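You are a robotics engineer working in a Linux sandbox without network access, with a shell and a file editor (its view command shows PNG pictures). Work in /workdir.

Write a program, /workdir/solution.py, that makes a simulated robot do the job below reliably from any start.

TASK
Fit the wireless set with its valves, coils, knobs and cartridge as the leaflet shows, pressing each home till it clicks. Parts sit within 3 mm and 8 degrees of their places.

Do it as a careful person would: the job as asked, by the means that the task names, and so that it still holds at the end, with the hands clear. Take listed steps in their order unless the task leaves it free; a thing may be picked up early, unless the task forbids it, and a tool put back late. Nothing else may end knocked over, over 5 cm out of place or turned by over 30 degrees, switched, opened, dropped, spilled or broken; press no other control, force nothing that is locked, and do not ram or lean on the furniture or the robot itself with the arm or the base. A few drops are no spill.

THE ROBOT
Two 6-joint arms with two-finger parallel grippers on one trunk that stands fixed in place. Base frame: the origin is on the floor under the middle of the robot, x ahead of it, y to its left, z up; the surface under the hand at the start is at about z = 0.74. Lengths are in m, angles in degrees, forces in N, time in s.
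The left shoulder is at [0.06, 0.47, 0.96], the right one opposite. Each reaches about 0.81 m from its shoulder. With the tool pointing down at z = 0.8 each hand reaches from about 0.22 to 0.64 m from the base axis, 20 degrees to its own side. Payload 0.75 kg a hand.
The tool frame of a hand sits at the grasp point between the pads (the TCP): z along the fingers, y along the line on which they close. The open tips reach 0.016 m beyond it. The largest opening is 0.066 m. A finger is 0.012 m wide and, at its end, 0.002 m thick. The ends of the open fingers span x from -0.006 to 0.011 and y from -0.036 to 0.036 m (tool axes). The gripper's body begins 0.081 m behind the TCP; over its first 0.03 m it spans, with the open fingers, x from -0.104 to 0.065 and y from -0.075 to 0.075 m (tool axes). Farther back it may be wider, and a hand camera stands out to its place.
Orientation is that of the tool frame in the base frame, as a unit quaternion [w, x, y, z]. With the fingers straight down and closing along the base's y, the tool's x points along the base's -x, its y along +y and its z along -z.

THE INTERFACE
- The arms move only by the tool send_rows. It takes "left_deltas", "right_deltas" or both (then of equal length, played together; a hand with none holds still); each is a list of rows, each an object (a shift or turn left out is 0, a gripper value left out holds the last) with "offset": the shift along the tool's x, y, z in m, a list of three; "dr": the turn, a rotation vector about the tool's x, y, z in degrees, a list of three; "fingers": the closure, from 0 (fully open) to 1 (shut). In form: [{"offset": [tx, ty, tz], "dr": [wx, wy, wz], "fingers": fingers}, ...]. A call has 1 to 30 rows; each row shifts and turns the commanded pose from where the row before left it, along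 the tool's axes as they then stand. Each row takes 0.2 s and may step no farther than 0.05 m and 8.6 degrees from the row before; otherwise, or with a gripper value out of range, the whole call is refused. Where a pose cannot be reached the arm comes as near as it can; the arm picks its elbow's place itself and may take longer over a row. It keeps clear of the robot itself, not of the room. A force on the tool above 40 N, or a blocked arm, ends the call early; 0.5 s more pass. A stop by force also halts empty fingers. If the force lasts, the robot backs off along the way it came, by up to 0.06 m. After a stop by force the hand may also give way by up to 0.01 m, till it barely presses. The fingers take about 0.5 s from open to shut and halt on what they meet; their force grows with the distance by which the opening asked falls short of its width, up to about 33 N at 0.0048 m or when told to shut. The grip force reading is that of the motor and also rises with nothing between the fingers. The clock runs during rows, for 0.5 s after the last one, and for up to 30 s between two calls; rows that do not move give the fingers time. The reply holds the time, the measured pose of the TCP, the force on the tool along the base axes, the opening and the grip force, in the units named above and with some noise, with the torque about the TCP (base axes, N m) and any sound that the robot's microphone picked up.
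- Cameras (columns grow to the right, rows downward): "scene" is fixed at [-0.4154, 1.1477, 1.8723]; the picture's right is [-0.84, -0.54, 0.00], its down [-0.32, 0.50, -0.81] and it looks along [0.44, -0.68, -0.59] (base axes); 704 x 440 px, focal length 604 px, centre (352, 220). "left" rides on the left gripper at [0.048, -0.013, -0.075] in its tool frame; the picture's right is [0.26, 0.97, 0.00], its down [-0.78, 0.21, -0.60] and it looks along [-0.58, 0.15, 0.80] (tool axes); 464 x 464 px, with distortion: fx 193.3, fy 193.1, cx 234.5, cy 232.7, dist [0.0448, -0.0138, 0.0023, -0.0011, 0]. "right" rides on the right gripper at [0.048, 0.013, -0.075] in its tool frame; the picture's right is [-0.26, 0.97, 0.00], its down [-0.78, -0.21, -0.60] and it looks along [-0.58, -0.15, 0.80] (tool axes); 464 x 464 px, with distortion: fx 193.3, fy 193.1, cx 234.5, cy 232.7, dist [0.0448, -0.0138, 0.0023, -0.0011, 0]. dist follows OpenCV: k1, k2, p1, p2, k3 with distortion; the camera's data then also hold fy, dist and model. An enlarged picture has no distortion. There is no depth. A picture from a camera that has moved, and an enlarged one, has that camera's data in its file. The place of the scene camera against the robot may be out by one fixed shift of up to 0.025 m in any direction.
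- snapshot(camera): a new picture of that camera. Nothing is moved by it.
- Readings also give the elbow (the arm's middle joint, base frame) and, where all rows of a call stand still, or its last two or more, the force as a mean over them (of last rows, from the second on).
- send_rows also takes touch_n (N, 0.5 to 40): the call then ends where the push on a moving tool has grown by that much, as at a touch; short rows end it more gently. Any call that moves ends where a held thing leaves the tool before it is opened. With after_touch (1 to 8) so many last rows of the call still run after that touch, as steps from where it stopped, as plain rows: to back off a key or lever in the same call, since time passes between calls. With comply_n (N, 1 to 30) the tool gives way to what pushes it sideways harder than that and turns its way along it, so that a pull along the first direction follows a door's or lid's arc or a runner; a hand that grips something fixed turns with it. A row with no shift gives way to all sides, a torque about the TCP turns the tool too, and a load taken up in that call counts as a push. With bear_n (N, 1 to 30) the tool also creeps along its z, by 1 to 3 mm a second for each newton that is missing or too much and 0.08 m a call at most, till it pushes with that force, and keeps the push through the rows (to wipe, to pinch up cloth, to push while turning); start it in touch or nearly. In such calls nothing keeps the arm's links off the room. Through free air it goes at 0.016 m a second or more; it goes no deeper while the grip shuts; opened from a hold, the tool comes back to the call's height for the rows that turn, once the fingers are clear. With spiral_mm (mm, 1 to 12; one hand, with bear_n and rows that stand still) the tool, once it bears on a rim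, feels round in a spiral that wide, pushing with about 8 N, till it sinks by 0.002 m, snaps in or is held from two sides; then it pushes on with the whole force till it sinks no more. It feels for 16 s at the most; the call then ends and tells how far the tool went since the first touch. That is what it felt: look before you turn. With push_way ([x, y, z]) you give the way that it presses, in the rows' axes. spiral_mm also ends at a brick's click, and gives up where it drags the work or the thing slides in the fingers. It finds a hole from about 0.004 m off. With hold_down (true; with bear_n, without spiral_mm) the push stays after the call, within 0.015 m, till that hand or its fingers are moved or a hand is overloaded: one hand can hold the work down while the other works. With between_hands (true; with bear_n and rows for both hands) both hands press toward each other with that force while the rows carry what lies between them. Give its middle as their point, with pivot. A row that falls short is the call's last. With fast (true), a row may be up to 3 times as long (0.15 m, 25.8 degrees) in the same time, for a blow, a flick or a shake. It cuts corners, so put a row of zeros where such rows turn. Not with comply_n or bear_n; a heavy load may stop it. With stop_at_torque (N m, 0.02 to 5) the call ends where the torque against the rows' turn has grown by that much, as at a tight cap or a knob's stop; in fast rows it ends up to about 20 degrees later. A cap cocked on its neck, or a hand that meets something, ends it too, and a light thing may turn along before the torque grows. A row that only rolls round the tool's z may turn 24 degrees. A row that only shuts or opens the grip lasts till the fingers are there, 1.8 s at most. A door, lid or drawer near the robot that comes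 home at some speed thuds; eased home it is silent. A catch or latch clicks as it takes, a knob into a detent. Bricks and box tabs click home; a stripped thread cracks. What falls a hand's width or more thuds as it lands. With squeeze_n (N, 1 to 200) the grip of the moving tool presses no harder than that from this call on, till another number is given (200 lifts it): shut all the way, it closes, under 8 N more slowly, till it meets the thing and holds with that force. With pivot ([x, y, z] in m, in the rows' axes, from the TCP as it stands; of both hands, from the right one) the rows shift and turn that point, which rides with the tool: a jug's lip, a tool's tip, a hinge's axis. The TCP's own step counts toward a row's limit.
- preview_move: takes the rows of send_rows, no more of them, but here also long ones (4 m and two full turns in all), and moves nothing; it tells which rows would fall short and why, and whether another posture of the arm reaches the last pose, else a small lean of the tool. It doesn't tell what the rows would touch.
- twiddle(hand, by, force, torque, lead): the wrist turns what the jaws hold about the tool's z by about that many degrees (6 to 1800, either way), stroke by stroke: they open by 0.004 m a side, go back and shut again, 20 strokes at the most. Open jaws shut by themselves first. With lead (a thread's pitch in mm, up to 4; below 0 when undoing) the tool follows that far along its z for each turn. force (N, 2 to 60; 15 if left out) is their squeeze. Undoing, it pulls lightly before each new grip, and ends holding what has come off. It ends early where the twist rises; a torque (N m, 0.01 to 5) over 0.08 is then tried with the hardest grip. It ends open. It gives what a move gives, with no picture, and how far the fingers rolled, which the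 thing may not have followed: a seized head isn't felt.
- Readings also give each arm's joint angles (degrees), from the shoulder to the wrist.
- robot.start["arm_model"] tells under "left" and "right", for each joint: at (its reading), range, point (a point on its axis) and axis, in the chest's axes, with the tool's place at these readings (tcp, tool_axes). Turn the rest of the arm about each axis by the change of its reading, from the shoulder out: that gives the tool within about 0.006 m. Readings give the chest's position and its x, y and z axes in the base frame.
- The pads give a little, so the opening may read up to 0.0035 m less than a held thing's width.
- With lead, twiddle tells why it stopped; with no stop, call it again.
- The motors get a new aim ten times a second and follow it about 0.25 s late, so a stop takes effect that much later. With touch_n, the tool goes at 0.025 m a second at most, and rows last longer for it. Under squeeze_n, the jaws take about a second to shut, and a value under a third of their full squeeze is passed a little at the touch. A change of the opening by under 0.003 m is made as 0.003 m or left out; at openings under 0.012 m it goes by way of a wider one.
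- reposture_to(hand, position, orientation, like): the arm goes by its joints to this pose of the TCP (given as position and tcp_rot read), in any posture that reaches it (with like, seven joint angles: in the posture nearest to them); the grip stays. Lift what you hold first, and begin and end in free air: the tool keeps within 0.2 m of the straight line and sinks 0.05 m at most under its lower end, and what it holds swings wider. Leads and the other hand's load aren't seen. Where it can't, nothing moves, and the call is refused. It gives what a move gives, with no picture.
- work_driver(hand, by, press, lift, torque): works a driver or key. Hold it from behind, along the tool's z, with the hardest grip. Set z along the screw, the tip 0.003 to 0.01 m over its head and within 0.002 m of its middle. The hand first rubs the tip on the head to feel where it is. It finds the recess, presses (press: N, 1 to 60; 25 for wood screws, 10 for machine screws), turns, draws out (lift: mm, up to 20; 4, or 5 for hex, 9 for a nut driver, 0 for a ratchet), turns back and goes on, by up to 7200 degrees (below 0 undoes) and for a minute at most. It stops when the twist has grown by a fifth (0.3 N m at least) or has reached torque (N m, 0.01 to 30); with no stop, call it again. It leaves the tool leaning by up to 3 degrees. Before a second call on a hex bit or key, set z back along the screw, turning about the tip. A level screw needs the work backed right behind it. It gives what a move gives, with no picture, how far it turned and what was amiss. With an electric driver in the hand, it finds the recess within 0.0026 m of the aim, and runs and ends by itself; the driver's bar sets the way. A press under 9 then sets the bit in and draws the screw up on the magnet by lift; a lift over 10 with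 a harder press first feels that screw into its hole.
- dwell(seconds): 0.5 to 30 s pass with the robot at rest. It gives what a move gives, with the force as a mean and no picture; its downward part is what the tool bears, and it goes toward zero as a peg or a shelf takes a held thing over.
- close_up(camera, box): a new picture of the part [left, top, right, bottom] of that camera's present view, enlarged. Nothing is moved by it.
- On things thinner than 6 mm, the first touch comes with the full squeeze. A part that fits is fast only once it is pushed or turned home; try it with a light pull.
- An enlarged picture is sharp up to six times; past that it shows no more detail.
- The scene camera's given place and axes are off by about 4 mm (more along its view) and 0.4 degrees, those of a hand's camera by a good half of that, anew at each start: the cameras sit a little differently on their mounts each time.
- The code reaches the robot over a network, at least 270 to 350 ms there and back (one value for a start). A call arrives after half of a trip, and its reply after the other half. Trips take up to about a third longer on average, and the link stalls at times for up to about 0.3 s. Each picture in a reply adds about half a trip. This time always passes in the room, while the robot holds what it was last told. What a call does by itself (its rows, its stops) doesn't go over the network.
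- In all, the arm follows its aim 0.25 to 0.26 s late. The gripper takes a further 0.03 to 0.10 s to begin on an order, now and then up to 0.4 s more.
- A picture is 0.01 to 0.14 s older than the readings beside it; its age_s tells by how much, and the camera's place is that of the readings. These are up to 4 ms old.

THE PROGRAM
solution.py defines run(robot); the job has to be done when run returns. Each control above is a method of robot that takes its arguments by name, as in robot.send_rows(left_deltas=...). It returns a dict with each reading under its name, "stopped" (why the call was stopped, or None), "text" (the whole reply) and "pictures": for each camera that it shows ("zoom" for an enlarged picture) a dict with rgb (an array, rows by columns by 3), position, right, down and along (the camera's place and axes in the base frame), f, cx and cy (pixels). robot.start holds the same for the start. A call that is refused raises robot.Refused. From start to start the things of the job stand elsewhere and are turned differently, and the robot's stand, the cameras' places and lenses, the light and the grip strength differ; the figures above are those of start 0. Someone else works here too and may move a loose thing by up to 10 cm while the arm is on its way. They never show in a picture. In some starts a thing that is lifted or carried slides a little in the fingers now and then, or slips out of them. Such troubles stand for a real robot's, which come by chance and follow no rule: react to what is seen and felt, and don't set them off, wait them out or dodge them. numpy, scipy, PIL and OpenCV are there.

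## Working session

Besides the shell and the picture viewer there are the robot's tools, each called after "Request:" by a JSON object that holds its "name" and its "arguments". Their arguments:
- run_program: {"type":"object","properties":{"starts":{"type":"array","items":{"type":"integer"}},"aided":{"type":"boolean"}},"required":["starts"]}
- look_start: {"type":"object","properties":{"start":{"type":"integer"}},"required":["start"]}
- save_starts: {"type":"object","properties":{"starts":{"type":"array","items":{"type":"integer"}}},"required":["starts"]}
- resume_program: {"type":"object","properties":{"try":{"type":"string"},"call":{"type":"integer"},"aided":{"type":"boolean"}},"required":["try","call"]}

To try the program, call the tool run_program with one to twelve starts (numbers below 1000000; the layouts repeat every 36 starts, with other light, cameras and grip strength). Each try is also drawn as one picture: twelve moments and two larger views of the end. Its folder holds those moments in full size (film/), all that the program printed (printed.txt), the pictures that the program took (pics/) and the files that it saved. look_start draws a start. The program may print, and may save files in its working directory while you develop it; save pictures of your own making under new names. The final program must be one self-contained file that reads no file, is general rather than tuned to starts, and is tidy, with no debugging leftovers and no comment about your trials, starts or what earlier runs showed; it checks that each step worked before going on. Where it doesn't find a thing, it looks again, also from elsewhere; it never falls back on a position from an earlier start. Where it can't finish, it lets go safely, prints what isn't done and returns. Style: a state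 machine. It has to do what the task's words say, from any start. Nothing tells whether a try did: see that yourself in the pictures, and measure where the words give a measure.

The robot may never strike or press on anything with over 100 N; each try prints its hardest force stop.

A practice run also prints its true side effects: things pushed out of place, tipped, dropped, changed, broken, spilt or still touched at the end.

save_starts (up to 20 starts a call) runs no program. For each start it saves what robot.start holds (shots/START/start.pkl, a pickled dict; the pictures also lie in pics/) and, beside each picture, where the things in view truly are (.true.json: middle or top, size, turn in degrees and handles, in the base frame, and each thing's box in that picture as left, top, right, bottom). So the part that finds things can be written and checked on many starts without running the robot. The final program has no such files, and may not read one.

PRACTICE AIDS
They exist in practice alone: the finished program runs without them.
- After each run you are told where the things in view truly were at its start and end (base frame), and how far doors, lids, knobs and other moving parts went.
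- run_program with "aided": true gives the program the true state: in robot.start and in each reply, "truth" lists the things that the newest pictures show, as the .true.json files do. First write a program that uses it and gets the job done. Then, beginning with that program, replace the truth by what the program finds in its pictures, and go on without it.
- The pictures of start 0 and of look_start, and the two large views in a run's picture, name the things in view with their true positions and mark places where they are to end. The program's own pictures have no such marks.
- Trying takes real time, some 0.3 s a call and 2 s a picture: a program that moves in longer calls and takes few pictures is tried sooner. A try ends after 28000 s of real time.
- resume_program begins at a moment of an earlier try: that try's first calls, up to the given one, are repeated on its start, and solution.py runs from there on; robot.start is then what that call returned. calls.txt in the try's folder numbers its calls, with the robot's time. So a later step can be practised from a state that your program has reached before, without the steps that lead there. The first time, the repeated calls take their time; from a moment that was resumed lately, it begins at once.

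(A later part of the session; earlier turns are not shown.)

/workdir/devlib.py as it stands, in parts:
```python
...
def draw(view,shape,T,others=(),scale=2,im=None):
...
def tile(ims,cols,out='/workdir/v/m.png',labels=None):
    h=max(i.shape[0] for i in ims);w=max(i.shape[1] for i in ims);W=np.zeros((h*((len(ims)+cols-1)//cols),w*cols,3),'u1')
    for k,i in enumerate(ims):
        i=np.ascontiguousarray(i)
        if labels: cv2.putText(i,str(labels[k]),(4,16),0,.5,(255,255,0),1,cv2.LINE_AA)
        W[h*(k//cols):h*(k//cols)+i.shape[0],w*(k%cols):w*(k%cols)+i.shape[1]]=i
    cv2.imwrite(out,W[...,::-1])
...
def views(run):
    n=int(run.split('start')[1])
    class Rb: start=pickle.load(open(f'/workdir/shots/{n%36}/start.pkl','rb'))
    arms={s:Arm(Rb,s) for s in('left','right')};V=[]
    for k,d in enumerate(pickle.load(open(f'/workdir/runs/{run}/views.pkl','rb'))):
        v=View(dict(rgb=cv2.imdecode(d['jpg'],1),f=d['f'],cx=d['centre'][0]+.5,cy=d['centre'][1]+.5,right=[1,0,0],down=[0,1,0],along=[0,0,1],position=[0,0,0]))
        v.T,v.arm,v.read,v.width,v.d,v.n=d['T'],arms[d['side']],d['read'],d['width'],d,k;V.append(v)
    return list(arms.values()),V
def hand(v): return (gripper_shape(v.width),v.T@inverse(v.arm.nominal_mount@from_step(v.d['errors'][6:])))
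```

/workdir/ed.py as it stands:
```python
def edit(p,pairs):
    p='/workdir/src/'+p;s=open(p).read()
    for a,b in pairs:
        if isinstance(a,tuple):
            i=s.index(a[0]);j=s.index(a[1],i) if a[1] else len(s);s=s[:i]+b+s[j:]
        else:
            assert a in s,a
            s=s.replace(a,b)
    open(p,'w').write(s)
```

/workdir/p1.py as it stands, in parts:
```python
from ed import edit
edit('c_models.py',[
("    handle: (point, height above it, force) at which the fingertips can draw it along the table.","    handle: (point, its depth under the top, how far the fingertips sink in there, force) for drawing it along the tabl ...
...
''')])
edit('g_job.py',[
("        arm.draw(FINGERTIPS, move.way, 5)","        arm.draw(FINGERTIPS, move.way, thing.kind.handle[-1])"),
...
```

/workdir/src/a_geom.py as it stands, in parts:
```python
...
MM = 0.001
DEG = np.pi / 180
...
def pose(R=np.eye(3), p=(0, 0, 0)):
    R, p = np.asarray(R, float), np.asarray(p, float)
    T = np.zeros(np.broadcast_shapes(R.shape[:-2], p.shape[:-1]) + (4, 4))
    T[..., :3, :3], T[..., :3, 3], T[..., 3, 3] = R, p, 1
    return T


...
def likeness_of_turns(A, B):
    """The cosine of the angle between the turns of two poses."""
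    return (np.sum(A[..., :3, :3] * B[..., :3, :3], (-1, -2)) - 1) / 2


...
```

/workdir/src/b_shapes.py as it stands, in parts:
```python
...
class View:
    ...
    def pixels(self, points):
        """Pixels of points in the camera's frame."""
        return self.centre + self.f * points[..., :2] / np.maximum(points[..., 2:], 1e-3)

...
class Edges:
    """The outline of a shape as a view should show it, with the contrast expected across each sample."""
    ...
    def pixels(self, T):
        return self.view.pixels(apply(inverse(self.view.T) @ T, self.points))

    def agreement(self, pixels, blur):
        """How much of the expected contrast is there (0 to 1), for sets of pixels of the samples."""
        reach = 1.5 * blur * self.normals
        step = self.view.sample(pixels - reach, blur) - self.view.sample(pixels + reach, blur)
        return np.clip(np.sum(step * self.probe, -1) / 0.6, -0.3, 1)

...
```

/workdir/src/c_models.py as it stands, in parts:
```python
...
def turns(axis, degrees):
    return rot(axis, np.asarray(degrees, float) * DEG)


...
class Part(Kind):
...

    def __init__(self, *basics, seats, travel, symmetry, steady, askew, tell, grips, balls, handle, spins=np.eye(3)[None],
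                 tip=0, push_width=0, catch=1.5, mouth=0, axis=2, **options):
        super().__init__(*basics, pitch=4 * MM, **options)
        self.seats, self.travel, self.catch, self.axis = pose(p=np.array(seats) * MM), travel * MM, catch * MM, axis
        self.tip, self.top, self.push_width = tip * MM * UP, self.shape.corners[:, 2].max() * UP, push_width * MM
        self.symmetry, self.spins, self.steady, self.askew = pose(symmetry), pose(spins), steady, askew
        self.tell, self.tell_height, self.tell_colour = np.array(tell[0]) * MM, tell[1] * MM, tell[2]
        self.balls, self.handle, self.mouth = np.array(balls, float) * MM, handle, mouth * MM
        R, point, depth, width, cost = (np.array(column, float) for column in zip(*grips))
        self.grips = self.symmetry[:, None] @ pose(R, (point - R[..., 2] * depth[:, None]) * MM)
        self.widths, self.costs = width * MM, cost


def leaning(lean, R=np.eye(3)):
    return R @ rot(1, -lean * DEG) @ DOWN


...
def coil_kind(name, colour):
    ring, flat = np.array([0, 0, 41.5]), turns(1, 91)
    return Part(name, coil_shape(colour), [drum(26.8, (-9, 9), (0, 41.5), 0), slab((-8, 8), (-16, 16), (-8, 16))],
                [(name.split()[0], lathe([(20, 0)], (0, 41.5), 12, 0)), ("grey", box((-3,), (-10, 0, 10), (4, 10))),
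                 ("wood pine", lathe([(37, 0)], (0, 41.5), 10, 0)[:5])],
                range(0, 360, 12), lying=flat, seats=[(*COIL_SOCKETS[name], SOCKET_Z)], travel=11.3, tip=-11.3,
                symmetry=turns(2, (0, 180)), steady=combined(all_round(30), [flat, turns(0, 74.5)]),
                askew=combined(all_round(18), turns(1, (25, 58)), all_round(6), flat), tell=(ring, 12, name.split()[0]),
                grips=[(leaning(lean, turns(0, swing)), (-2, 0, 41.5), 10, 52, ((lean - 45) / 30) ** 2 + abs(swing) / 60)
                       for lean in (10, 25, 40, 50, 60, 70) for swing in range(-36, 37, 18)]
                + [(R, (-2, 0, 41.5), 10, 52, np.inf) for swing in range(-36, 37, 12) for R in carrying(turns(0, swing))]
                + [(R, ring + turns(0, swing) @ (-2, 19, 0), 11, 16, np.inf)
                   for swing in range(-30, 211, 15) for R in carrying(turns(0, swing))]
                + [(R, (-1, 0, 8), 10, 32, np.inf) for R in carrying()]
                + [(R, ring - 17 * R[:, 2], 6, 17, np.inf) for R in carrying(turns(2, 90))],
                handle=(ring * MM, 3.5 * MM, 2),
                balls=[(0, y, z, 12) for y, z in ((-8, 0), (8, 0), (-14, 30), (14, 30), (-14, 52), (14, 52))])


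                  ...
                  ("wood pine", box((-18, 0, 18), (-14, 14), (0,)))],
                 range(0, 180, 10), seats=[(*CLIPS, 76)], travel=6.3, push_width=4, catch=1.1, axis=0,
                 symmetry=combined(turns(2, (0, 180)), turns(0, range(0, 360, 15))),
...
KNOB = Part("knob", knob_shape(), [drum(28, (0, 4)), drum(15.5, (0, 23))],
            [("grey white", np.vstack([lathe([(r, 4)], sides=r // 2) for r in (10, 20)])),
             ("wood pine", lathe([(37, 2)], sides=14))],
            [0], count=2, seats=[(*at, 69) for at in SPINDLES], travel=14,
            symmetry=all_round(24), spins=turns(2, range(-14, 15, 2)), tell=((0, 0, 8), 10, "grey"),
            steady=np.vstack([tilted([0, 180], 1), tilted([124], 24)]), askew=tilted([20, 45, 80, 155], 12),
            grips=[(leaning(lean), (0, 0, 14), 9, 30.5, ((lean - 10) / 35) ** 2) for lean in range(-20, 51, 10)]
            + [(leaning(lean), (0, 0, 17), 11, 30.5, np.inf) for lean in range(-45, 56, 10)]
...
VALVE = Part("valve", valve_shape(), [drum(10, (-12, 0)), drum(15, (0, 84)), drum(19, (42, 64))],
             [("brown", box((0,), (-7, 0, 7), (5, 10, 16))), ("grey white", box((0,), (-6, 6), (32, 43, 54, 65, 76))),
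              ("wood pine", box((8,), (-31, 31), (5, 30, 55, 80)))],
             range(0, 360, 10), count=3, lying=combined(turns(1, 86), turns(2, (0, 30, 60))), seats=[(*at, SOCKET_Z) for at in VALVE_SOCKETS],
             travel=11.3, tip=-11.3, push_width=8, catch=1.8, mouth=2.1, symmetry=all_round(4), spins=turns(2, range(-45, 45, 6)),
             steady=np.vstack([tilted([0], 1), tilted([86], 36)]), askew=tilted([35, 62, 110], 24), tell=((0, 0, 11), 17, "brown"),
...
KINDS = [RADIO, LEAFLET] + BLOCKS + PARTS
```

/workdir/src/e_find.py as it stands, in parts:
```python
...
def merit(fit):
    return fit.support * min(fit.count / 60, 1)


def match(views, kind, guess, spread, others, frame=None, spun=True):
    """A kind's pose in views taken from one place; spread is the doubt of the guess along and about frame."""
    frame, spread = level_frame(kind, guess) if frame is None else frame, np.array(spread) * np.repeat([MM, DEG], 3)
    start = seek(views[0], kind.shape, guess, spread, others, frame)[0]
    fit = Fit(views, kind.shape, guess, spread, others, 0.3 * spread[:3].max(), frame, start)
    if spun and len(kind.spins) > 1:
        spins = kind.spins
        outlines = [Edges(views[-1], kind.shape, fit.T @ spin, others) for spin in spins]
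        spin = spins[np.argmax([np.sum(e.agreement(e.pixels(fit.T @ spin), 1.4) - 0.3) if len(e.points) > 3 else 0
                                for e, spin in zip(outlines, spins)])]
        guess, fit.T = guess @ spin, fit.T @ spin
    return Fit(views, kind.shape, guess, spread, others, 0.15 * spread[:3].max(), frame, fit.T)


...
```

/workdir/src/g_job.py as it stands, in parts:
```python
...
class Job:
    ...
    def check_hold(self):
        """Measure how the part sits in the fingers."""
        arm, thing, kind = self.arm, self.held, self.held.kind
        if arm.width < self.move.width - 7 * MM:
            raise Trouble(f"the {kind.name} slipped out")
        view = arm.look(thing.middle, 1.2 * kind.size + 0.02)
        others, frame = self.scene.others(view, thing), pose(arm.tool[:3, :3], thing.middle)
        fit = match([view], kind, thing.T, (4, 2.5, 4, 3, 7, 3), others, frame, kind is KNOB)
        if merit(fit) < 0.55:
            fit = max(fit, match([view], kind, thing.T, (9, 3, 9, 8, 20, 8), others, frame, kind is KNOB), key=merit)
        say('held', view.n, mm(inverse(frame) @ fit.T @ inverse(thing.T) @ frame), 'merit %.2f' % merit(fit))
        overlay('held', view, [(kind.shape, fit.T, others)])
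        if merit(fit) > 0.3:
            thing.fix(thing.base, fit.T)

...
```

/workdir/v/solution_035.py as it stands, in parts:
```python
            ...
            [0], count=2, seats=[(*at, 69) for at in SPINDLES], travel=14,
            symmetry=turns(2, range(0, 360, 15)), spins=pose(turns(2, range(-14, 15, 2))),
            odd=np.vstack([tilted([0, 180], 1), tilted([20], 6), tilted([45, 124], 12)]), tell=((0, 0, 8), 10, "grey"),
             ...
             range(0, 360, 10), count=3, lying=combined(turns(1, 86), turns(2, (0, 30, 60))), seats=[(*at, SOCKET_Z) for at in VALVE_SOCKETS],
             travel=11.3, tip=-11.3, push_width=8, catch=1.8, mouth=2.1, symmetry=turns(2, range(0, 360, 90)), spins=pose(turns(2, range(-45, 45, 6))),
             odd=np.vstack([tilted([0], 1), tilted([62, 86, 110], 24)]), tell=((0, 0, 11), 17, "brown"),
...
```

View /workdir/v/m.png

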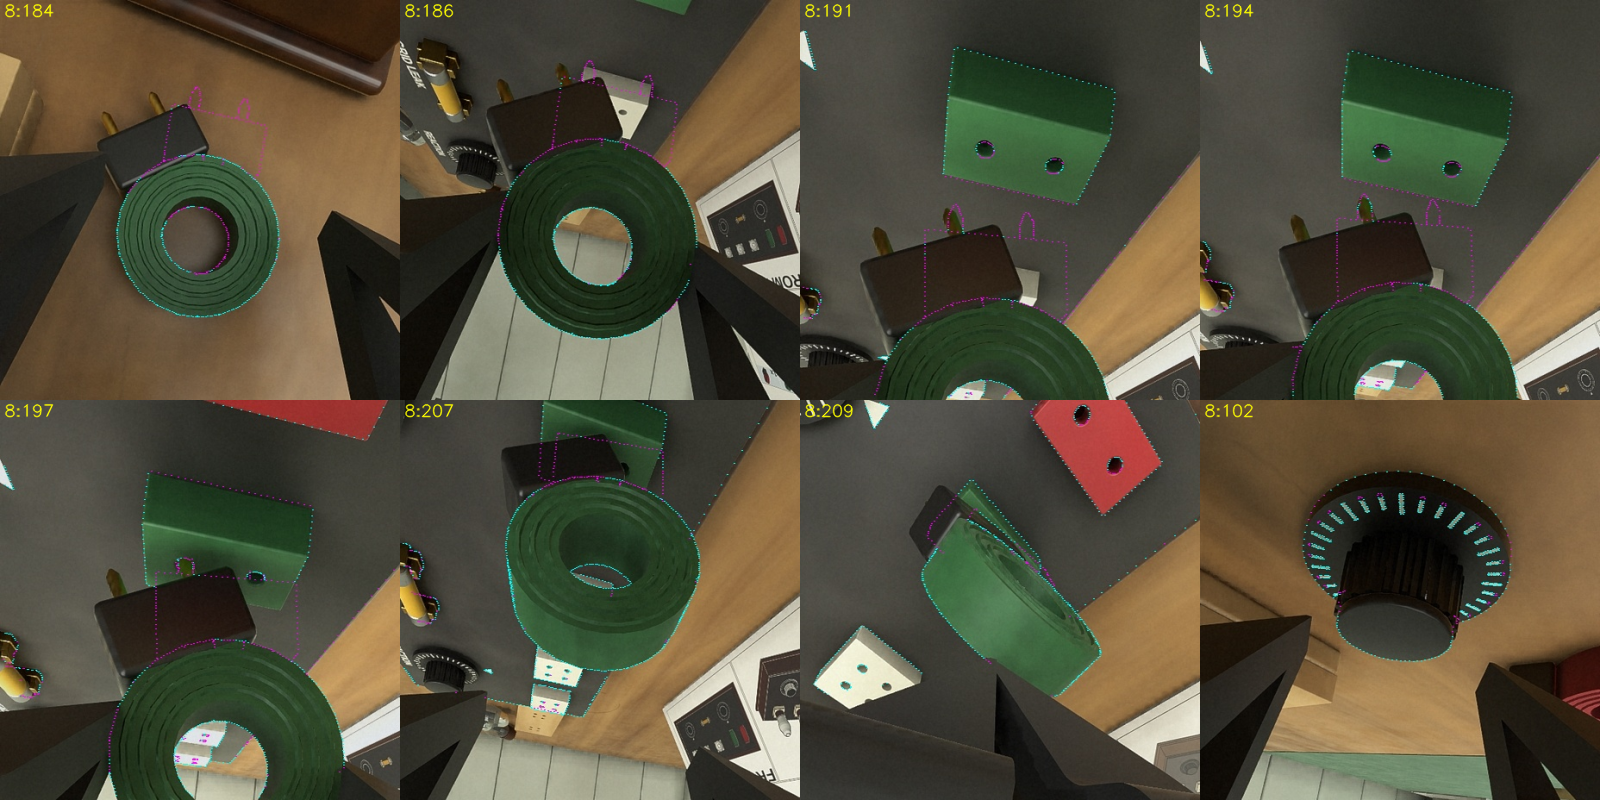

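```bash
cd /workdir && cat src/b_shapes.py | sed -n 1,300p; cat devlib.py oddtest.py
```

```text
# ---------------------------------------------------------------- shapes and their outlines

def tone(rgb):
    """Colours on a log scale, where light and colour cast only add a constant."""
    return np.log(np.asarray(rgb, np.float32) + 12)


WOOD, PINE, PANEL = tone((170, 122, 72)), tone((225, 185, 115)), tone((78, 76, 70))
IVORY, HOLE, BLACK = tone((220, 214, 192)), tone((30, 27, 22)), tone((50, 48, 45))
RED, GREEN, YELLOW = tone((180, 55, 55)), tone((66, 120, 66)), tone((190, 140, 38))
BRASS, STEEL = tone((200, 158, 45)), tone((135, 130, 120))
BROWN, GLASS = tone((92, 52, 38)), tone((112, 102, 86))


def hue(tones):
    """Red against green, green against blue, and brightness."""
    return tones @ np.array([[1, -1, 0], [0, 1, -1], [1 / 3] * 3], np.float32).T


CLASSES = {"wood": (WOOD, 0.07, 0.12, 0.3), "pine": (PINE, 0.05, 0.1, 0.2), "red": (RED, 0.25, 0.15, 0.5),
           "green": (GREEN, 0.2, 0.2, 0.5), "yellow": (YELLOW, 0.12, 0.25, 0.5), "brown": (BROWN, 0.15, 0.12, 0.35),
           "grey": (PANEL, 0.09, 0.12, 0.45), "white": (IVORY, 0.09, 0.12, 0.3)}


def box(x, y, z):
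    return np.array([(a, b, c) for a in x for b in y for c in z], float)


def lathe(profile, at=(0, 0), sides=24, axis=2):
    """Points of a turned solid; the profile lists (radius, height)."""
    a = (np.arange(sides) + 0.5) * 2 * np.pi / sides
    points = np.concatenate([np.stack([at[0] + r * np.cos(a), at[1] + r * np.sin(a), 0 * a + h], 1)
                             for r, h in profile])
    return np.roll(points, axis + 1, 1)


def decal(outline, z):
    return np.array([(x, y, z + dz) for x, y in outline for dz in (0.0, 0.03)])


def dot(at, radius, z):
    return lathe([(radius, z), (radius, z + 0.03)], at, 16)


class Shape:
    """A rigid thing made of convex solids, each given as (points in mm, colour, weight of its outline)."""

    def __init__(self, solids):
        planes, rows = [], []
        for index, (points, _, weight) in enumerate(solids):
            points = np.asarray(points, float) * MM
            hull = ConvexHull(points)
            planes.append(np.unique(hull.equations.round(7), axis=0))
            pitch = np.clip(norm(np.ptp(points, axis=0)) / 30, 0.6 * MM, 4 * MM)
            for face, corners in enumerate(hull.simplices if weight else []):
                for k, other in enumerate(hull.neighbors[face]):
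                    n1, n2 = hull.equations[face, :3], hull.equations[other, :3]
                    a, b = points[np.delete(corners, k)]
                    length = norm(b - a)
                    if other > face and n1 @ n2 < 0.9999 and length > 0.1 * MM:
                        count = int(np.ceil(length / pitch))
                        rows += [np.r_[a + (b - a) * (i + 0.5) / count, (b - a) / count, n1, n2, index, weight]
                                 for i in range(count)]
        self.planes = np.concatenate(planes).astype(np.float32)
        self.first_plane = np.cumsum([0] + [len(p) for p in planes[:-1]])
        self.colours = np.array([colour for _, colour, _ in solids])
        self.corners = np.concatenate([points for points, _, _ in solids]) * MM
        self.middle = (self.corners.min(0) + self.corners.max(0)) / 2
        self.radius = norm(self.corners - self.middle).max()
        rows = np.array(rows).reshape(-1, 14)
        self.points, self.spans, self.face_a, self.face_b = np.split(rows[:, :12], 4, 1)
        self.owner, self.weights = rows[:, 12].astype(int), rows[:, 13]

    def outline(self, eye):
        """Which edge samples lie on the silhouette of their solid."""
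        sight = eye - self.points
        return np.flatnonzero(np.sum(sight * self.face_a, 1) * np.sum(sight * self.face_b, 1) < 0)

    def first_hit(self, eye, targets):
        """For rays from eye: the fraction of the way to each target where they meet a solid, and its colour."""
        outside = (eye @ self.planes[:, :3].T + self.planes[:, 3]).astype(np.float32)
        slope = (targets - eye).astype(np.float32) @ self.planes[:, :3].T
        slope[np.abs(slope) < 1e-9] = 1e-9
        t = -outside / slope
        enter = np.maximum.reduceat(np.where(slope < 0, t, 0), self.first_plane, 1)
        leave = np.minimum.reduceat(np.where(slope > 0, t, np.inf), self.first_plane, 1)
        enter[enter >= leave] = np.inf
        return enter.min(1), self.colours[enter.argmin(1)]


class View:
    """A picture without distortion and the pose T of its camera (x right, y down, z ahead)."""

    def __init__(self, picture):
        self.rgb = np.asarray(picture["rgb"])
        self.f, self.centre = picture["f"], np.array([picture["cx"], picture["cy"]]) - 0.5
        axes = np.array([picture["right"], picture["down"], picture["along"]]).T
        self.T = pose(Rotation.from_matrix(axes).as_matrix(), picture["position"])
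        self.size = np.array(self.rgb.shape[1::-1])
        self.layers = {}

    def tones(self, blur):
        if blur not in self.layers:
            self.layers[blur] = tone(cv2.GaussianBlur(self.rgb.astype(np.float32), (0, 0), blur))
        return self.layers[blur]

    def likeness(self, names):
        """For each pixel, how surely it has one of these colours; the table top sets the white balance."""
        if "classes" not in self.layers:
            hues = hue(self.tones(0.7))
            cast = hues[::4, ::4].reshape(-1, 3) - hue(WOOD)
            wooden = np.all(np.abs(cast) < (0.15, 0.2, 0.6), 1)
            hues = hues - (np.median(cast[wooden], 0) if wooden.mean() > 0.05 else 0)
            odds = {name: np.exp(-0.5 * np.sum(((hues - hue(colour)) / np.float32(spread)) ** 2, -1))
                    for name, (colour, *spread) in CLASSES.items()}
            total = sum(odds.values()) + 0.003
            self.layers["classes"] = {name: layer / total for name, layer in odds.items()}
            light = np.ascontiguousarray(hues[..., 2], np.float32)
            self.layers["classes"]["marks"] = np.clip(cv2.morphologyEx(light, cv2.MORPH_TOPHAT, np.ones((5, 5))) * 2.5 - 0.3, 0, 1)
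        return sum(self.layers["classes"][name] for name in names.split())

    def render(self, shapes):
        """The colours that these shapes would have on a bare table, at every third pixel."""
        grid = np.stack(np.meshgrid(*(np.arange(1, n, 3) for n in self.size)), -1)
        eye, rays = self.T[:3, 3], unit(self.rays(grid.reshape(-1, 2)))
        depth, colours = np.full(len(rays), np.inf), np.tile(WOOD, (len(rays), 1))
        for shape, T in shapes:
            near = np.flatnonzero(norm(np.cross(apply(T, shape.middle) - eye, rays)) < shape.radius)
            if len(near):
                hit, colour = shape.first_hit(apply(inverse(T), eye), apply(inverse(T), eye + rays[near]))
                front = hit < depth[near]
                depth[near[front]], colours[near[front]] = hit[front], colour[front]
        return colours.reshape(grid.shape[:2] + (3,))

    def spread(self, coarse, by):
        """A rendered mask at the picture's size, grown by that many of its cells."""
        return cv2.resize(ndimage.binary_dilation(coarse, iterations=by).astype(np.uint8), tuple(self.size)) > 0

    def covered(self, shapes):
        """The pixels that these shapes take up."""
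        return self.spread(np.any(self.render(shapes) != WOOD, -1), 1)

    def read_off(self, layer, points):
        """The layer's values where these points are seen; NaN outside the picture."""
        seen = apply(inverse(self.T), points.reshape(-1, 3))
        pixels = np.rint(self.pixels(seen))
        inside = self.holds(pixels) & (seen[:, 2] > 0.02)
        column, row = (pixels * inside[:, None]).astype(int).T
        return np.where(inside, layer[row, column], np.nan).reshape(points.shape[:-1])

    def pixels(self, points):
        """Pixels of points in the camera's frame."""
        return self.centre + self.f * points[..., :2] / np.maximum(points[..., 2:], 1e-3)

    def project(self, points):
        return self.pixels(apply(inverse(self.T), points))

    def rays(self, pixels):
        flat = (np.asarray(pixels, float) - self.centre) / self.f
        return np.concatenate([flat, np.ones(flat.shape[:-1] + (1,))], -1) @ self.T[:3, :3].T

    def holds(self, pixels, border=0):
        return np.all((pixels >= border) & (pixels <= self.size - 1 - border), -1)

    def sample(self, pixels, blur):
        grid = pixels.reshape(len(pixels), -1, 2).astype(np.float32)
        values = cv2.remap(self.tones(blur), grid, None, cv2.INTER_LINEAR, borderMode=cv2.BORDER_REPLICATE)
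        return values.reshape(pixels.shape[:-1] + (3,))


class Edges:
    """The outline of a shape as a view should show it, with the contrast expected across each sample."""

    def __init__(self, view, shape, T, others=(), spacing=2.5):
        to_camera = inverse(view.T) @ T
        eye = inverse(to_camera)[:3, 3]
        keep = shape.outline(eye)
        seen = apply(to_camera, shape.points[keep])
        keep = keep[(seen[:, 2] > 0.02) & view.holds(view.pixels(seen), 3)]
        points, spans = shape.points[keep], shape.spans[keep]
        length = norm(view.pixels(apply(to_camera, points + spans / 2))
                      - view.pixels(apply(to_camera, points - spans / 2)))
        spaced = np.diff(np.floor(np.cumsum(np.minimum(length / spacing, 1))), prepend=0) > 0
        keep, points, spans = keep[spaced], points[spaced], spans[spaced]
        out = unit(np.cross(points - eye, spans))
        out *= np.sign(np.sum(out * (shape.face_a[keep] + shape.face_b[keep]), 1))[:, None]
        beside = apply(T, points + out * (1.5 * norm(points - eye) / view.f)[:, None])
        depth, behind = np.full(len(keep), np.inf), np.tile(WOOD, (len(keep), 1))
        for other, where in [(shape, T), *others] if len(keep) else []:
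            back = inverse(where)
            hit, colour = other.first_hit(apply(back, view.T[:3, 3]), apply(back, beside))
            behind[hit < depth], depth = colour[hit < depth], np.minimum(hit, depth)
        contrast = shape.colours[shape.owner[keep]] - behind
        light = contrast.mean(1, keepdims=True)
        probe = contrast - light + 0.12 * light
        strength = np.sum(probe * contrast, 1)
        good = (depth > 1 - 8 / view.f) & (strength > 0.03)
        self.view, self.points, self.owner = view, points[good], shape.owner[keep][good]
        self.probe = (probe / np.maximum(strength, 0.03)[:, None])[good].astype(np.float32)
        self.weights = (shape.weights[keep] * np.clip(length[spaced] / spacing, 1, 3))[good]
        self.pixels_per_metre = view.f / np.median(norm(self.points - eye)) if good.any() else 0.0
        here = self.pixels(T)
        self.along = unit(view.pixels(apply(to_camera, self.points + 0.1 * spans[good])) - here)
        self.normals = self.along[:, ::-1] * (1, -1)
        outward = view.pixels(apply(to_camera, self.points + 1e-4 * out[good])) - here
        self.normals *= np.sign(np.sum(self.normals * outward, 1))[:, None]

    def thin_out(self, count):
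        every = 1 + len(self.points) // count
        for name in ("points", "owner", "probe", "weights", "along", "normals"):
            setattr(self, name, getattr(self, name)[::every])

    def pixels(self, T):
        return self.view.pixels(apply(inverse(self.view.T) @ T, self.points))

    def agreement(self, pixels, blur):
        """How much of the expected contrast is there (0 to 1), for sets of pixels of the samples."""
        reach = 1.5 * blur * self.normals
        step = self.view.sample(pixels - reach, blur) - self.view.sample(pixels + reach, blur)
        return np.clip(np.sum(step * self.probe, -1) / 0.6, -0.3, 1)

    def search(self, T, reach):
        """The best edge within reach (pixels) across each sample, and how sure it is."""
        blur = 0.7 if reach < 7 else 1.4
        offsets = blur * np.arange(-np.ceil(reach / blur) - 2, np.ceil(reach / blur) + 3)
        start = self.pixels(T)
        grid = start[:, None] + offsets[None, :, None] * self.normals[:, None]
        colours = sum(self.view.sample(grid + side * self.along[:, None], blur) for side in (-1.2, 0, 1.2)) / 3
        level = np.einsum("nkc,nc->nk", colours, self.probe)
        fall = (level[:, :-2] - level[:, 2:]) * 1.6
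        peak = (fall[:, 1:-1] >= fall[:, :-2]) & (fall[:, 1:-1] >= fall[:, 2:])
        merit = np.minimum(fall[:, 1:-1], 1) * peak * np.exp(-0.5 * (offsets[2:-2] / (0.8 * reach)) ** 2)
        best, rows = merit.argmax(1) + 1, np.arange(len(start))
        sure = np.clip((fall[rows, best] - 0.12) / 0.3, 0, 1) * peak[rows, best - 1]
        near = np.exp(colours[rows[:, None], np.clip(best[:, None] + np.arange(-2, 5), 0, len(offsets) - 1)])
        drop = np.einsum("nkc,nc->nk", near[:, :-1] - near[:, 1:], self.probe / near.mean(1))
        drop = np.clip(drop - 0.35 * drop.max(1, keepdims=True), 1e-6, None)
        offset = offsets[best + 1] + blur * drop @ np.arange(-2.5, 3) / drop.sum(1)
        return start + offset[:, None] * self.normals, sure


class Fit:
    """A shape's pose, fitted to its outline in views.

    spread is the doubt of the guess along and about the axes of frame, the shape's own by default.
    """

    def __init__(self, views, shape, guess, spread, others=(), reach=4 * MM, frame=None, start=None):
        frame = guess if frame is None else frame
        local, prior = inverse(frame) @ guess, np.diag(1 / np.asarray(spread, float) ** 2)
        self.T = guess if start is None else start
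        self.count, self.support, self.edges, self.stiffness = 0, 0.0, [], prior
        state = to_step(inverse(frame) @ self.T @ inverse(local))
        for narrowing in (1, 0.6, 0.3, 0.15, 0):
            self.edges = [e for e in (Edges(v, shape, self.T, others) for v in views) if len(e.points) > 3]
            if not self.edges:
                return
            reaches = [max(2.5, narrowing * reach * e.pixels_per_metre) for e in self.edges]
            found = [e.search(self.T, r) for e, r in zip(self.edges, reaches)]
            sure, weights = np.concatenate([s for _, s in found]), np.concatenate([e.weights for e in self.edges])
            scale = np.concatenate([np.full(len(e.points), r) for e, r in zip(self.edges, reaches)])
            for tight in (0.6, 0.35, 0.2, 0.2):
                trials = frame @ from_step(state + np.vstack([np.zeros(6), 1e-5 * np.eye(6)])) @ local
                misses = np.concatenate([np.sum((e.pixels(trials) - at) * e.normals, -1)
                                         for e, (at, _) in zip(self.edges, found)], 1)
                miss, slope = misses[0], (misses[1:] - misses[0]) / 1e-5
                width = np.maximum(0.7, tight * scale)
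                trust = sure * weights / (1 + (miss / width) ** 2) ** 2 / (3 * width) ** 2
                self.stiffness = (slope * trust) @ slope.T + prior
                state = state - np.linalg.solve(self.stiffness, (slope * trust) @ miss + prior @ state)
            self.T = frame @ from_step(state) @ local
        self.met = (sure > 0.3) & (np.abs(miss) < 1.5)
        self.owner = np.concatenate([e.owner for e in self.edges])
        self.count, self.support = int(self.met.sum()), float(np.average(self.met, weights=weights))

    def support_of(self, solids):
        """The share of these solids' outline that was found, and how many samples of it were in view."""
        chosen = np.isin(self.owner, solids) if self.edges else np.zeros(0, bool)
        return (float(self.met[chosen].mean()) if chosen.any() else 0.0), int(chosen.sum())


def seek(view, shape, guess, spread, others, frame):
    """The pose near the guess at which the outline agrees best, by a random search that narrows step by step."""
    random, local, best = np.random.default_rng(0), inverse(frame) @ guess, np.zeros((1, 6))
    edges, score = Edges(view, shape, guess, others, spacing=3), np.zeros(1)
    edges.thin_out(160)
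    if len(edges.points) < 8:
        return guess, 0.0
    for scale, count in ((1, 2000), (0.5, 1000), (0.3, 700), (0.17, 500), (0.1, 500)):
        trials = best[random.integers(len(best), size=count)] + random.normal(size=(count, 6)) * spread * scale
        pixels = edges.pixels(frame @ from_step(trials) @ local)
        blur = float(np.clip(np.round(0.25 * scale * max(spread[:3]) * edges.pixels_per_metre), 1, 8))
        score = np.average(edges.agreement(pixels, blur), 1, edges.weights) - 0.004 * norm(trials / spread) ** 2
        best = trials[np.argsort(-score)[:int(25 * scale) + 2]]
    return frame @ from_step(best[0]) @ local, float(score.max())
import sys,pickle,glob,json
sys.path.insert(0,'/workdir/src')
import numpy as np
np.set_printoptions(precision=3,suppress=True,linewidth=170)
for _f in sorted(glob.glob('/workdir/src/[a-h]_*.py')): exec(compile(open(_f).read(),_f,'exec'))
def draw(view,shape,T,others=(),scale=2,im=None):
    if im is None: im=cv2.resize(view.rgb,None,fx=scale,fy=scale,interpolation=cv2.INTER_CUBIC)
    e=Edges(view,shape,T,others)
    if len(e.points)<2: return im
    at,sure=e.search(T,2.5);p=e.pixels(T)
    for a,b,s in zip(p,at,sure):
        ok=s>.3 and np.linalg.norm(a-b)<1.5
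        x,y=((a+.5)*scale).astype(int)
        im[max(y-1,0):y+1,max(x-1,0):x+1]=(0,255,255) if ok else (255,0,255)
    return im
def tile(ims,cols,out='/workdir/v/m.png',labels=None):
    h=max(i.shape[0] for i in ims);w=max(i.shape[1] for i in ims);W=np.zeros((h*((len(ims)+cols-1)//cols),w*cols,3),'u1')
    for k,i in enumerate(ims):
        i=np.ascontiguousarray(i)
        if labels: cv2.putText(i,str(labels[k]),(4,16),0,.5,(255,255,0),1,cv2.LINE_AA)
        W[h*(k//cols):h*(k//cols)+i.shape[0],w*(k%cols):w*(k%cols)+i.shape[1]]=i
    cv2.imwrite(out,W[...,::-1])
def log(run): return pickle.load(open(f'/workdir/runs/{run}/log.pkl','rb'))
def tool_pose(r,s): return pose(Rotation.from_quat(np.roll(r[s+'_tcp_rot'],-1)).as_matrix(),r[s+'_position'])
def truth(n):
    th=[]
    for f in sorted(glob.glob(f'/workdir/shots/{n%36}/pics/*.true.json')):
        for t in json.load(open(f))['things']:
            if not any(t['name']==u['name'] and np.allclose(t['centre'],u['centre'],atol=.003) for u in th): th.append(t)
    return th
def views(run):
    n=int(run.split('start')[1])
    class Rb: start=pickle.load(open(f'/workdir/shots/{n%36}/start.pkl','rb'))
    arms={s:Arm(Rb,s) for s in('left','right')};V=[]
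    for k,d in enumerate(pickle.load(open(f'/workdir/runs/{run}/views.pkl','rb'))):
        v=View(dict(rgb=cv2.imdecode(d['jpg'],1),f=d['f'],cx=d['centre'][0]+.5,cy=d['centre'][1]+.5,right=[1,0,0],down=[0,1,0],along=[0,0,1],position=[0,0,0]))
        v.T,v.arm,v.read,v.width,v.d,v.n=d['T'],arms[d['side']],d['read'],d['width'],d,k;V.append(v)
    return list(arms.values()),V
def hand(v): return (gripper_shape(v.width),v.T@inverse(v.arm.nominal_mount@from_step(v.d['errors'][6:])))
from devlib import *
import time,builtins
TR={3:dict(valve=[(546,-529,757),(340,-287,758),(560,-91,761)],red=[(451,82,823)],green=[(483,-91,826)],knob=[(411,3,823),(273,154,751)],cartridge=[(415,-76,812)]),
13:dict(valve=[(570,-62,758),(372,59,824),(279,-443,757)],red=[(350,-75,825)],green=[(490,168,763)],knob=[(467,-13,817),(574,67,759)],cartridge=[(320,-176,812)]),
22:dict(valve=[(406,-65,829),(184,-47,758),(605,-220,758)],red=[(503,50,764)],green=[(347,-29,821)],knob=[(321,-163,817),(560,-29,829)],cartridge=[(591,-161,812)]),
30:dict(valve=[(450,-199,824),(555,-306,758),(482,-121,834)],red=[(490,45,827)],green=[(486,-47,827)],knob=[(431,11,817),(359,-46,817)],cartridge=[(487,-229,821)])}
import devlib
IM=[];LB=[]
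def run1(n):
    D=pickle.load(open(f'runs/034_start{n}/odd.pkl','rb'));arms,V=views(f'034_start{n}');sc=Scene(arms);sc.calibration.places=[D['place']];sc.bounds=D['bounds'];out=[];ims=[];lab=[]
    for name,T in D['things']:
        k=[k for k in KINDS if k.name==name][0]
        if k not in PARTS: t=Thing(k);t.fix(lambda:np.eye(4),T);sc.things.append(t)
    base=list(sc.things)
    for d in D['views'][:4]:
        v=V[d['n']];v.T=d['T'];arm=v.arm;arm.errors=d['errors'];big=cv2.imdecode(d['big'],1)
        def look(at,size):
            spot=apply(inverse(v.T),at);half=np.clip(193*size/2/spot[2],39,232);mid=np.clip(232+193*spot[:2]/spot[2],half,464-half);x0,y0=(mid-half)*4;s=464/(half*8)
            im=cv2.warpAffine(cv2.GaussianBlur(big,(0,0),max(.3,.35/s)),np.array([[s,0,-x0*s],[0,s,-y0*s]]),(464,464),flags=cv2.INTER_LINEAR)
            z=View(dict(rgb=im,f=d['f']*s,cx=(d['centre'][0]-x0)*s+.5,cy=(d['centre'][1]-y0)*s+.5,right=[1,0,0],down=[0,1,0],along=[0,0,1],position=[0,0,0]));z.T,z.arm,z.read,z.width,z.n=v.T,arm,v.read,v.width,v.n;return z
        arm.look=look
        for kind in PARTS:
            if KS and kind.name[0] not in KS: continue
            sc.things=list(base);tr=np.array(TR[n][kind.name.split()[0]])*MM;res=[]
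            def overlay(name,z,pairs): res.append((z,pairs[0]))
            M=[];devlib.overlay=overlay;devlib.say=lambda *a:M.append(a);sc.lacks=lambda k:True;t0=time.time();sc.find_strays(v,kind)
            vis=[i for i,p in enumerate(tr) if v.holds(v.project(p),12) and not sc.hidden(v,[])[tuple(v.project(p).astype(int)[::-1])] and norm(p-v.T[:3,3])<.4];s=''
            for a,(z,(sh,T,oth)) in zip([a for a in M if a[-1]],res):
                e=norm(tr-apply(T,kind.middle))/MM;m=float(a[-1].split()[-1]);ok=e.min()<16
                if ok or m>.35: s+=' %s%d:%.2f'%('#%d e'%e.argmin() if ok else 'FALSE e',e.min(),m)
                if ok or m>.4 or norm(tr-a[3]*MM).min()<.04: ims.append(cv2.resize(draw(z,sh,T,oth,1),(232,232),interpolation=cv2.INTER_AREA));lab.append('%d/%d %.2f e%d'%(n,v.n,m,e.min()))
            if vis or s: out.append('%d/%d %s vis%s n%d%s'%(n,v.n,kind.name[:4],vis,len(M),s))
    return out,ims,lab
KS=sys.argv[1] if len(sys.argv)>1 else ''
if __name__=='__main__':
    from multiprocessing import Pool
    R=Pool(2).map(run1,list(TR));print(' | '.join(l for r in R for l in r[0]));tile([i for r in R for i in r[1]][:48],8,labels=[i for r in R for i in r[2]])
```

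```bash
cd /workdir && cat > p2.py <<'EOF'
from ed import edit
edit('c_models.py',[
("spins=np.eye(3)[None],\n","spins,\n"),
("pose(symmetry), pose(spins), steady","pose(symmetry), spins, steady"),
("                handle=(ring * MM, 3.5 * MM, 2),","                handle=(ring * MM, 3.5 * MM, 2), spins=pose(turns(0, range(0, 360, 4)), ring * MM) @ pose(p=-ring * MM),"),
("spins=turns(2, range(-14, 15, 2))","spins=pose(turns(2, range(-14, 15, 2)))"),
("spins=turns(2, range(-45, 45, 6))","spins=pose(turns(2, range(-45, 45, 6)))"),
("catch=1.1, axis=0,","catch=1.1, axis=0, spins=np.eye(4)[None],"),
("(leaning(lean), (0, 0, 14), 9, 30.5, ((lean - 10) / 35) ** 2)","(leaning(lean), (0, 0, 14 + min(abs(lean), 20) / 9), 9, 30.5, ((lean - 10) / 35) ** 2)"),
])
edit('e_find.py',[
(("    if spun and len(kind.spins) > 1:","        guess, fit.T = guess @ spin"),
"""    if spun and len(kind.spins) > 1 and fit.support < 0.85:
        outlines = [Edges(views[-1], kind.shape, fit.T @ spin, others) for spin in kind.spins]
        blur = 1.4 if kind in (KNOB, VALVE) else 3.0
        spin = kind.spins[np.argmax([np.sum(e.agreement(e.pixels(fit.T @ spin), blur) - 0.3) if len(e.points) > 3 else 0
                                     for e, spin in zip(outlines, kind.spins)])]
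""")])
edit('g_job.py',[("(9, 3, 9, 8, 20, 8), others, frame, kind is KNOB)","(9, 3, 9, 8, 20, 8), others, frame, kind is not VALVE)"),
("if merit(fit) < 0.55:\n            fit = max(fit, match([view], kind, thing.T, (9, 3","if merit(fit) < 0.62:\n            fit = max(fit, match([view], kind, thing.T, (9, 3")])
EOF
python3 p2.py && cat > t6.py <<'EOF'
from devlib import *
import time
ims=[];lab=[]
KN={k.name:k for k in KINDS}
for run in sys.argv[1:]:
  arms,V=views(run)
  for v in V:
    d=v.d
    if 'coil' in d.get('kind','') and 'block' not in d['kind'] and d['merit']>.35:
        k=KN[d['kind']];oth=[hand(v)]+[(KN[n].shape,T) for n,T in d['bodies']];t0=time.time()
        f=match([v],k,d['guess'],(9,9,5,2,2,10),oth);a=np.arccos(np.clip(likeness_of_turns(f.T,d['fit']),-1,1))/DEG
        print('%d:%.2f>%.2f(%.0f,%.1fs)'%(v.n,d['merit'],merit(f),a,time.time()-t0),end=' ')
        if a>4 or merit(f)<.65: ims.append(cv2.resize(draw(v,k.shape,f.T,oth,1),(280,280),interpolation=cv2.INTER_AREA));lab.append('%d %.2f>%.2f'%(v.n,d['merit'],merit(f)))
tile(ims[:24],6,labels=lab)
EOF
python3 t6.py 036_start8 036_start15
```

```text
8:0.88>0.81(0,2.9s) 9:0.92>0.89(0,0.4s) 27:0.39>0.76(44,3.9s) 31:0.82>0.80(0,2.9s) 92:0.50>0.57(22,6.6s) 100:0.86>0.78(0,4.4s) 155:0.89>0.74(13,4.1s) 164:0.68>0.62(0,5.3s) 165:0.58>0.60(117,4.7s) 171:0.61>0.72(32,4.3s) 172:0.65>0.75(24,3.5s) 174:0.66>0.78(38,3.8s) 175:0.66>0.77(38,3.6s) 176:0.69>0.84(34,4.2s) 179:0.79>0.83(38,3.8s) 183:0.53>0.75(39,5.0s) 184:0.51>0.72(37,4.0s) 228:0.69>0.74(23,4.0s) 229:0.70>0.79(23,3.7s) 275:0.80>0.79(0,3.2s) 276:0.83>0.79(0,4.6s) 408:0.39>0.51(52,5.4s) 414:0.36>0.36(179,5.7s) 415:0.71>0.83(135,5.1s) 416:0.64>0.78(136,5.7s) 422:0.59>0.45(1,4.4s) 429:0.78>0.77(0,3.5s) 430:0.78>0.77(0,3.9s) 431:0.78>0.76(0,3.5s) 9:0.84>0.64(3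,2.7s) 10:0.53>0.41(25,2.5s) 26:0.77>0.74(0,3.5s) 85:0.67>0.80(68,2.1s) 113:0.84>0.75(0,4.6s) 137:0.66>0.66(0,4.0s) 138:0.64>0.63(0,4.1s) 141:0.84>0.76(0,5.2s) 148:0.62>0.57(1,4.4s) 151:0.86>0.83(0,4.2s) 152:0.84>0.84(1,4.9s) 155:0.87>0.85(0,0.5s) 157:0.73>0.67(0,3.5s) 161:0.83>0.81(0,3.0s) 163:0.72>0.66(0,4.6s) 166:0.83>0.82(1,3.6s) 170:0.71>0.67(1,3.2s) 173:0.83>0.83(0,3.3s) 177:0.72>0.65(1,3.4s) 180:0.83>0.83(1,3.9s) 183:0.72>0.66(1,3.1s) 184:0.77>0.73(0,2.9s) 187:0.72>0.65(1,3.4s) 196:0.54>0.40(30,3.0s) 198:0.87>0.84(0,3.1s) 199:0.89>0.82(0,3.3s) 202:0.82>0.81(0,3.3s) 207:0.82>0.82(0,4.5s) 208:0.84>0.82(0,3.5s) 254:0.83>0.76(0,4.1s) 257:0.84>0.77(0,4.0s) 258:0.72>0.69(0,3.7s) 277:0.40>0.40(0,4.1s) 279:0.84>0.79(0,3.7s) 280:0.80>0.74(0,3.2s) 
```

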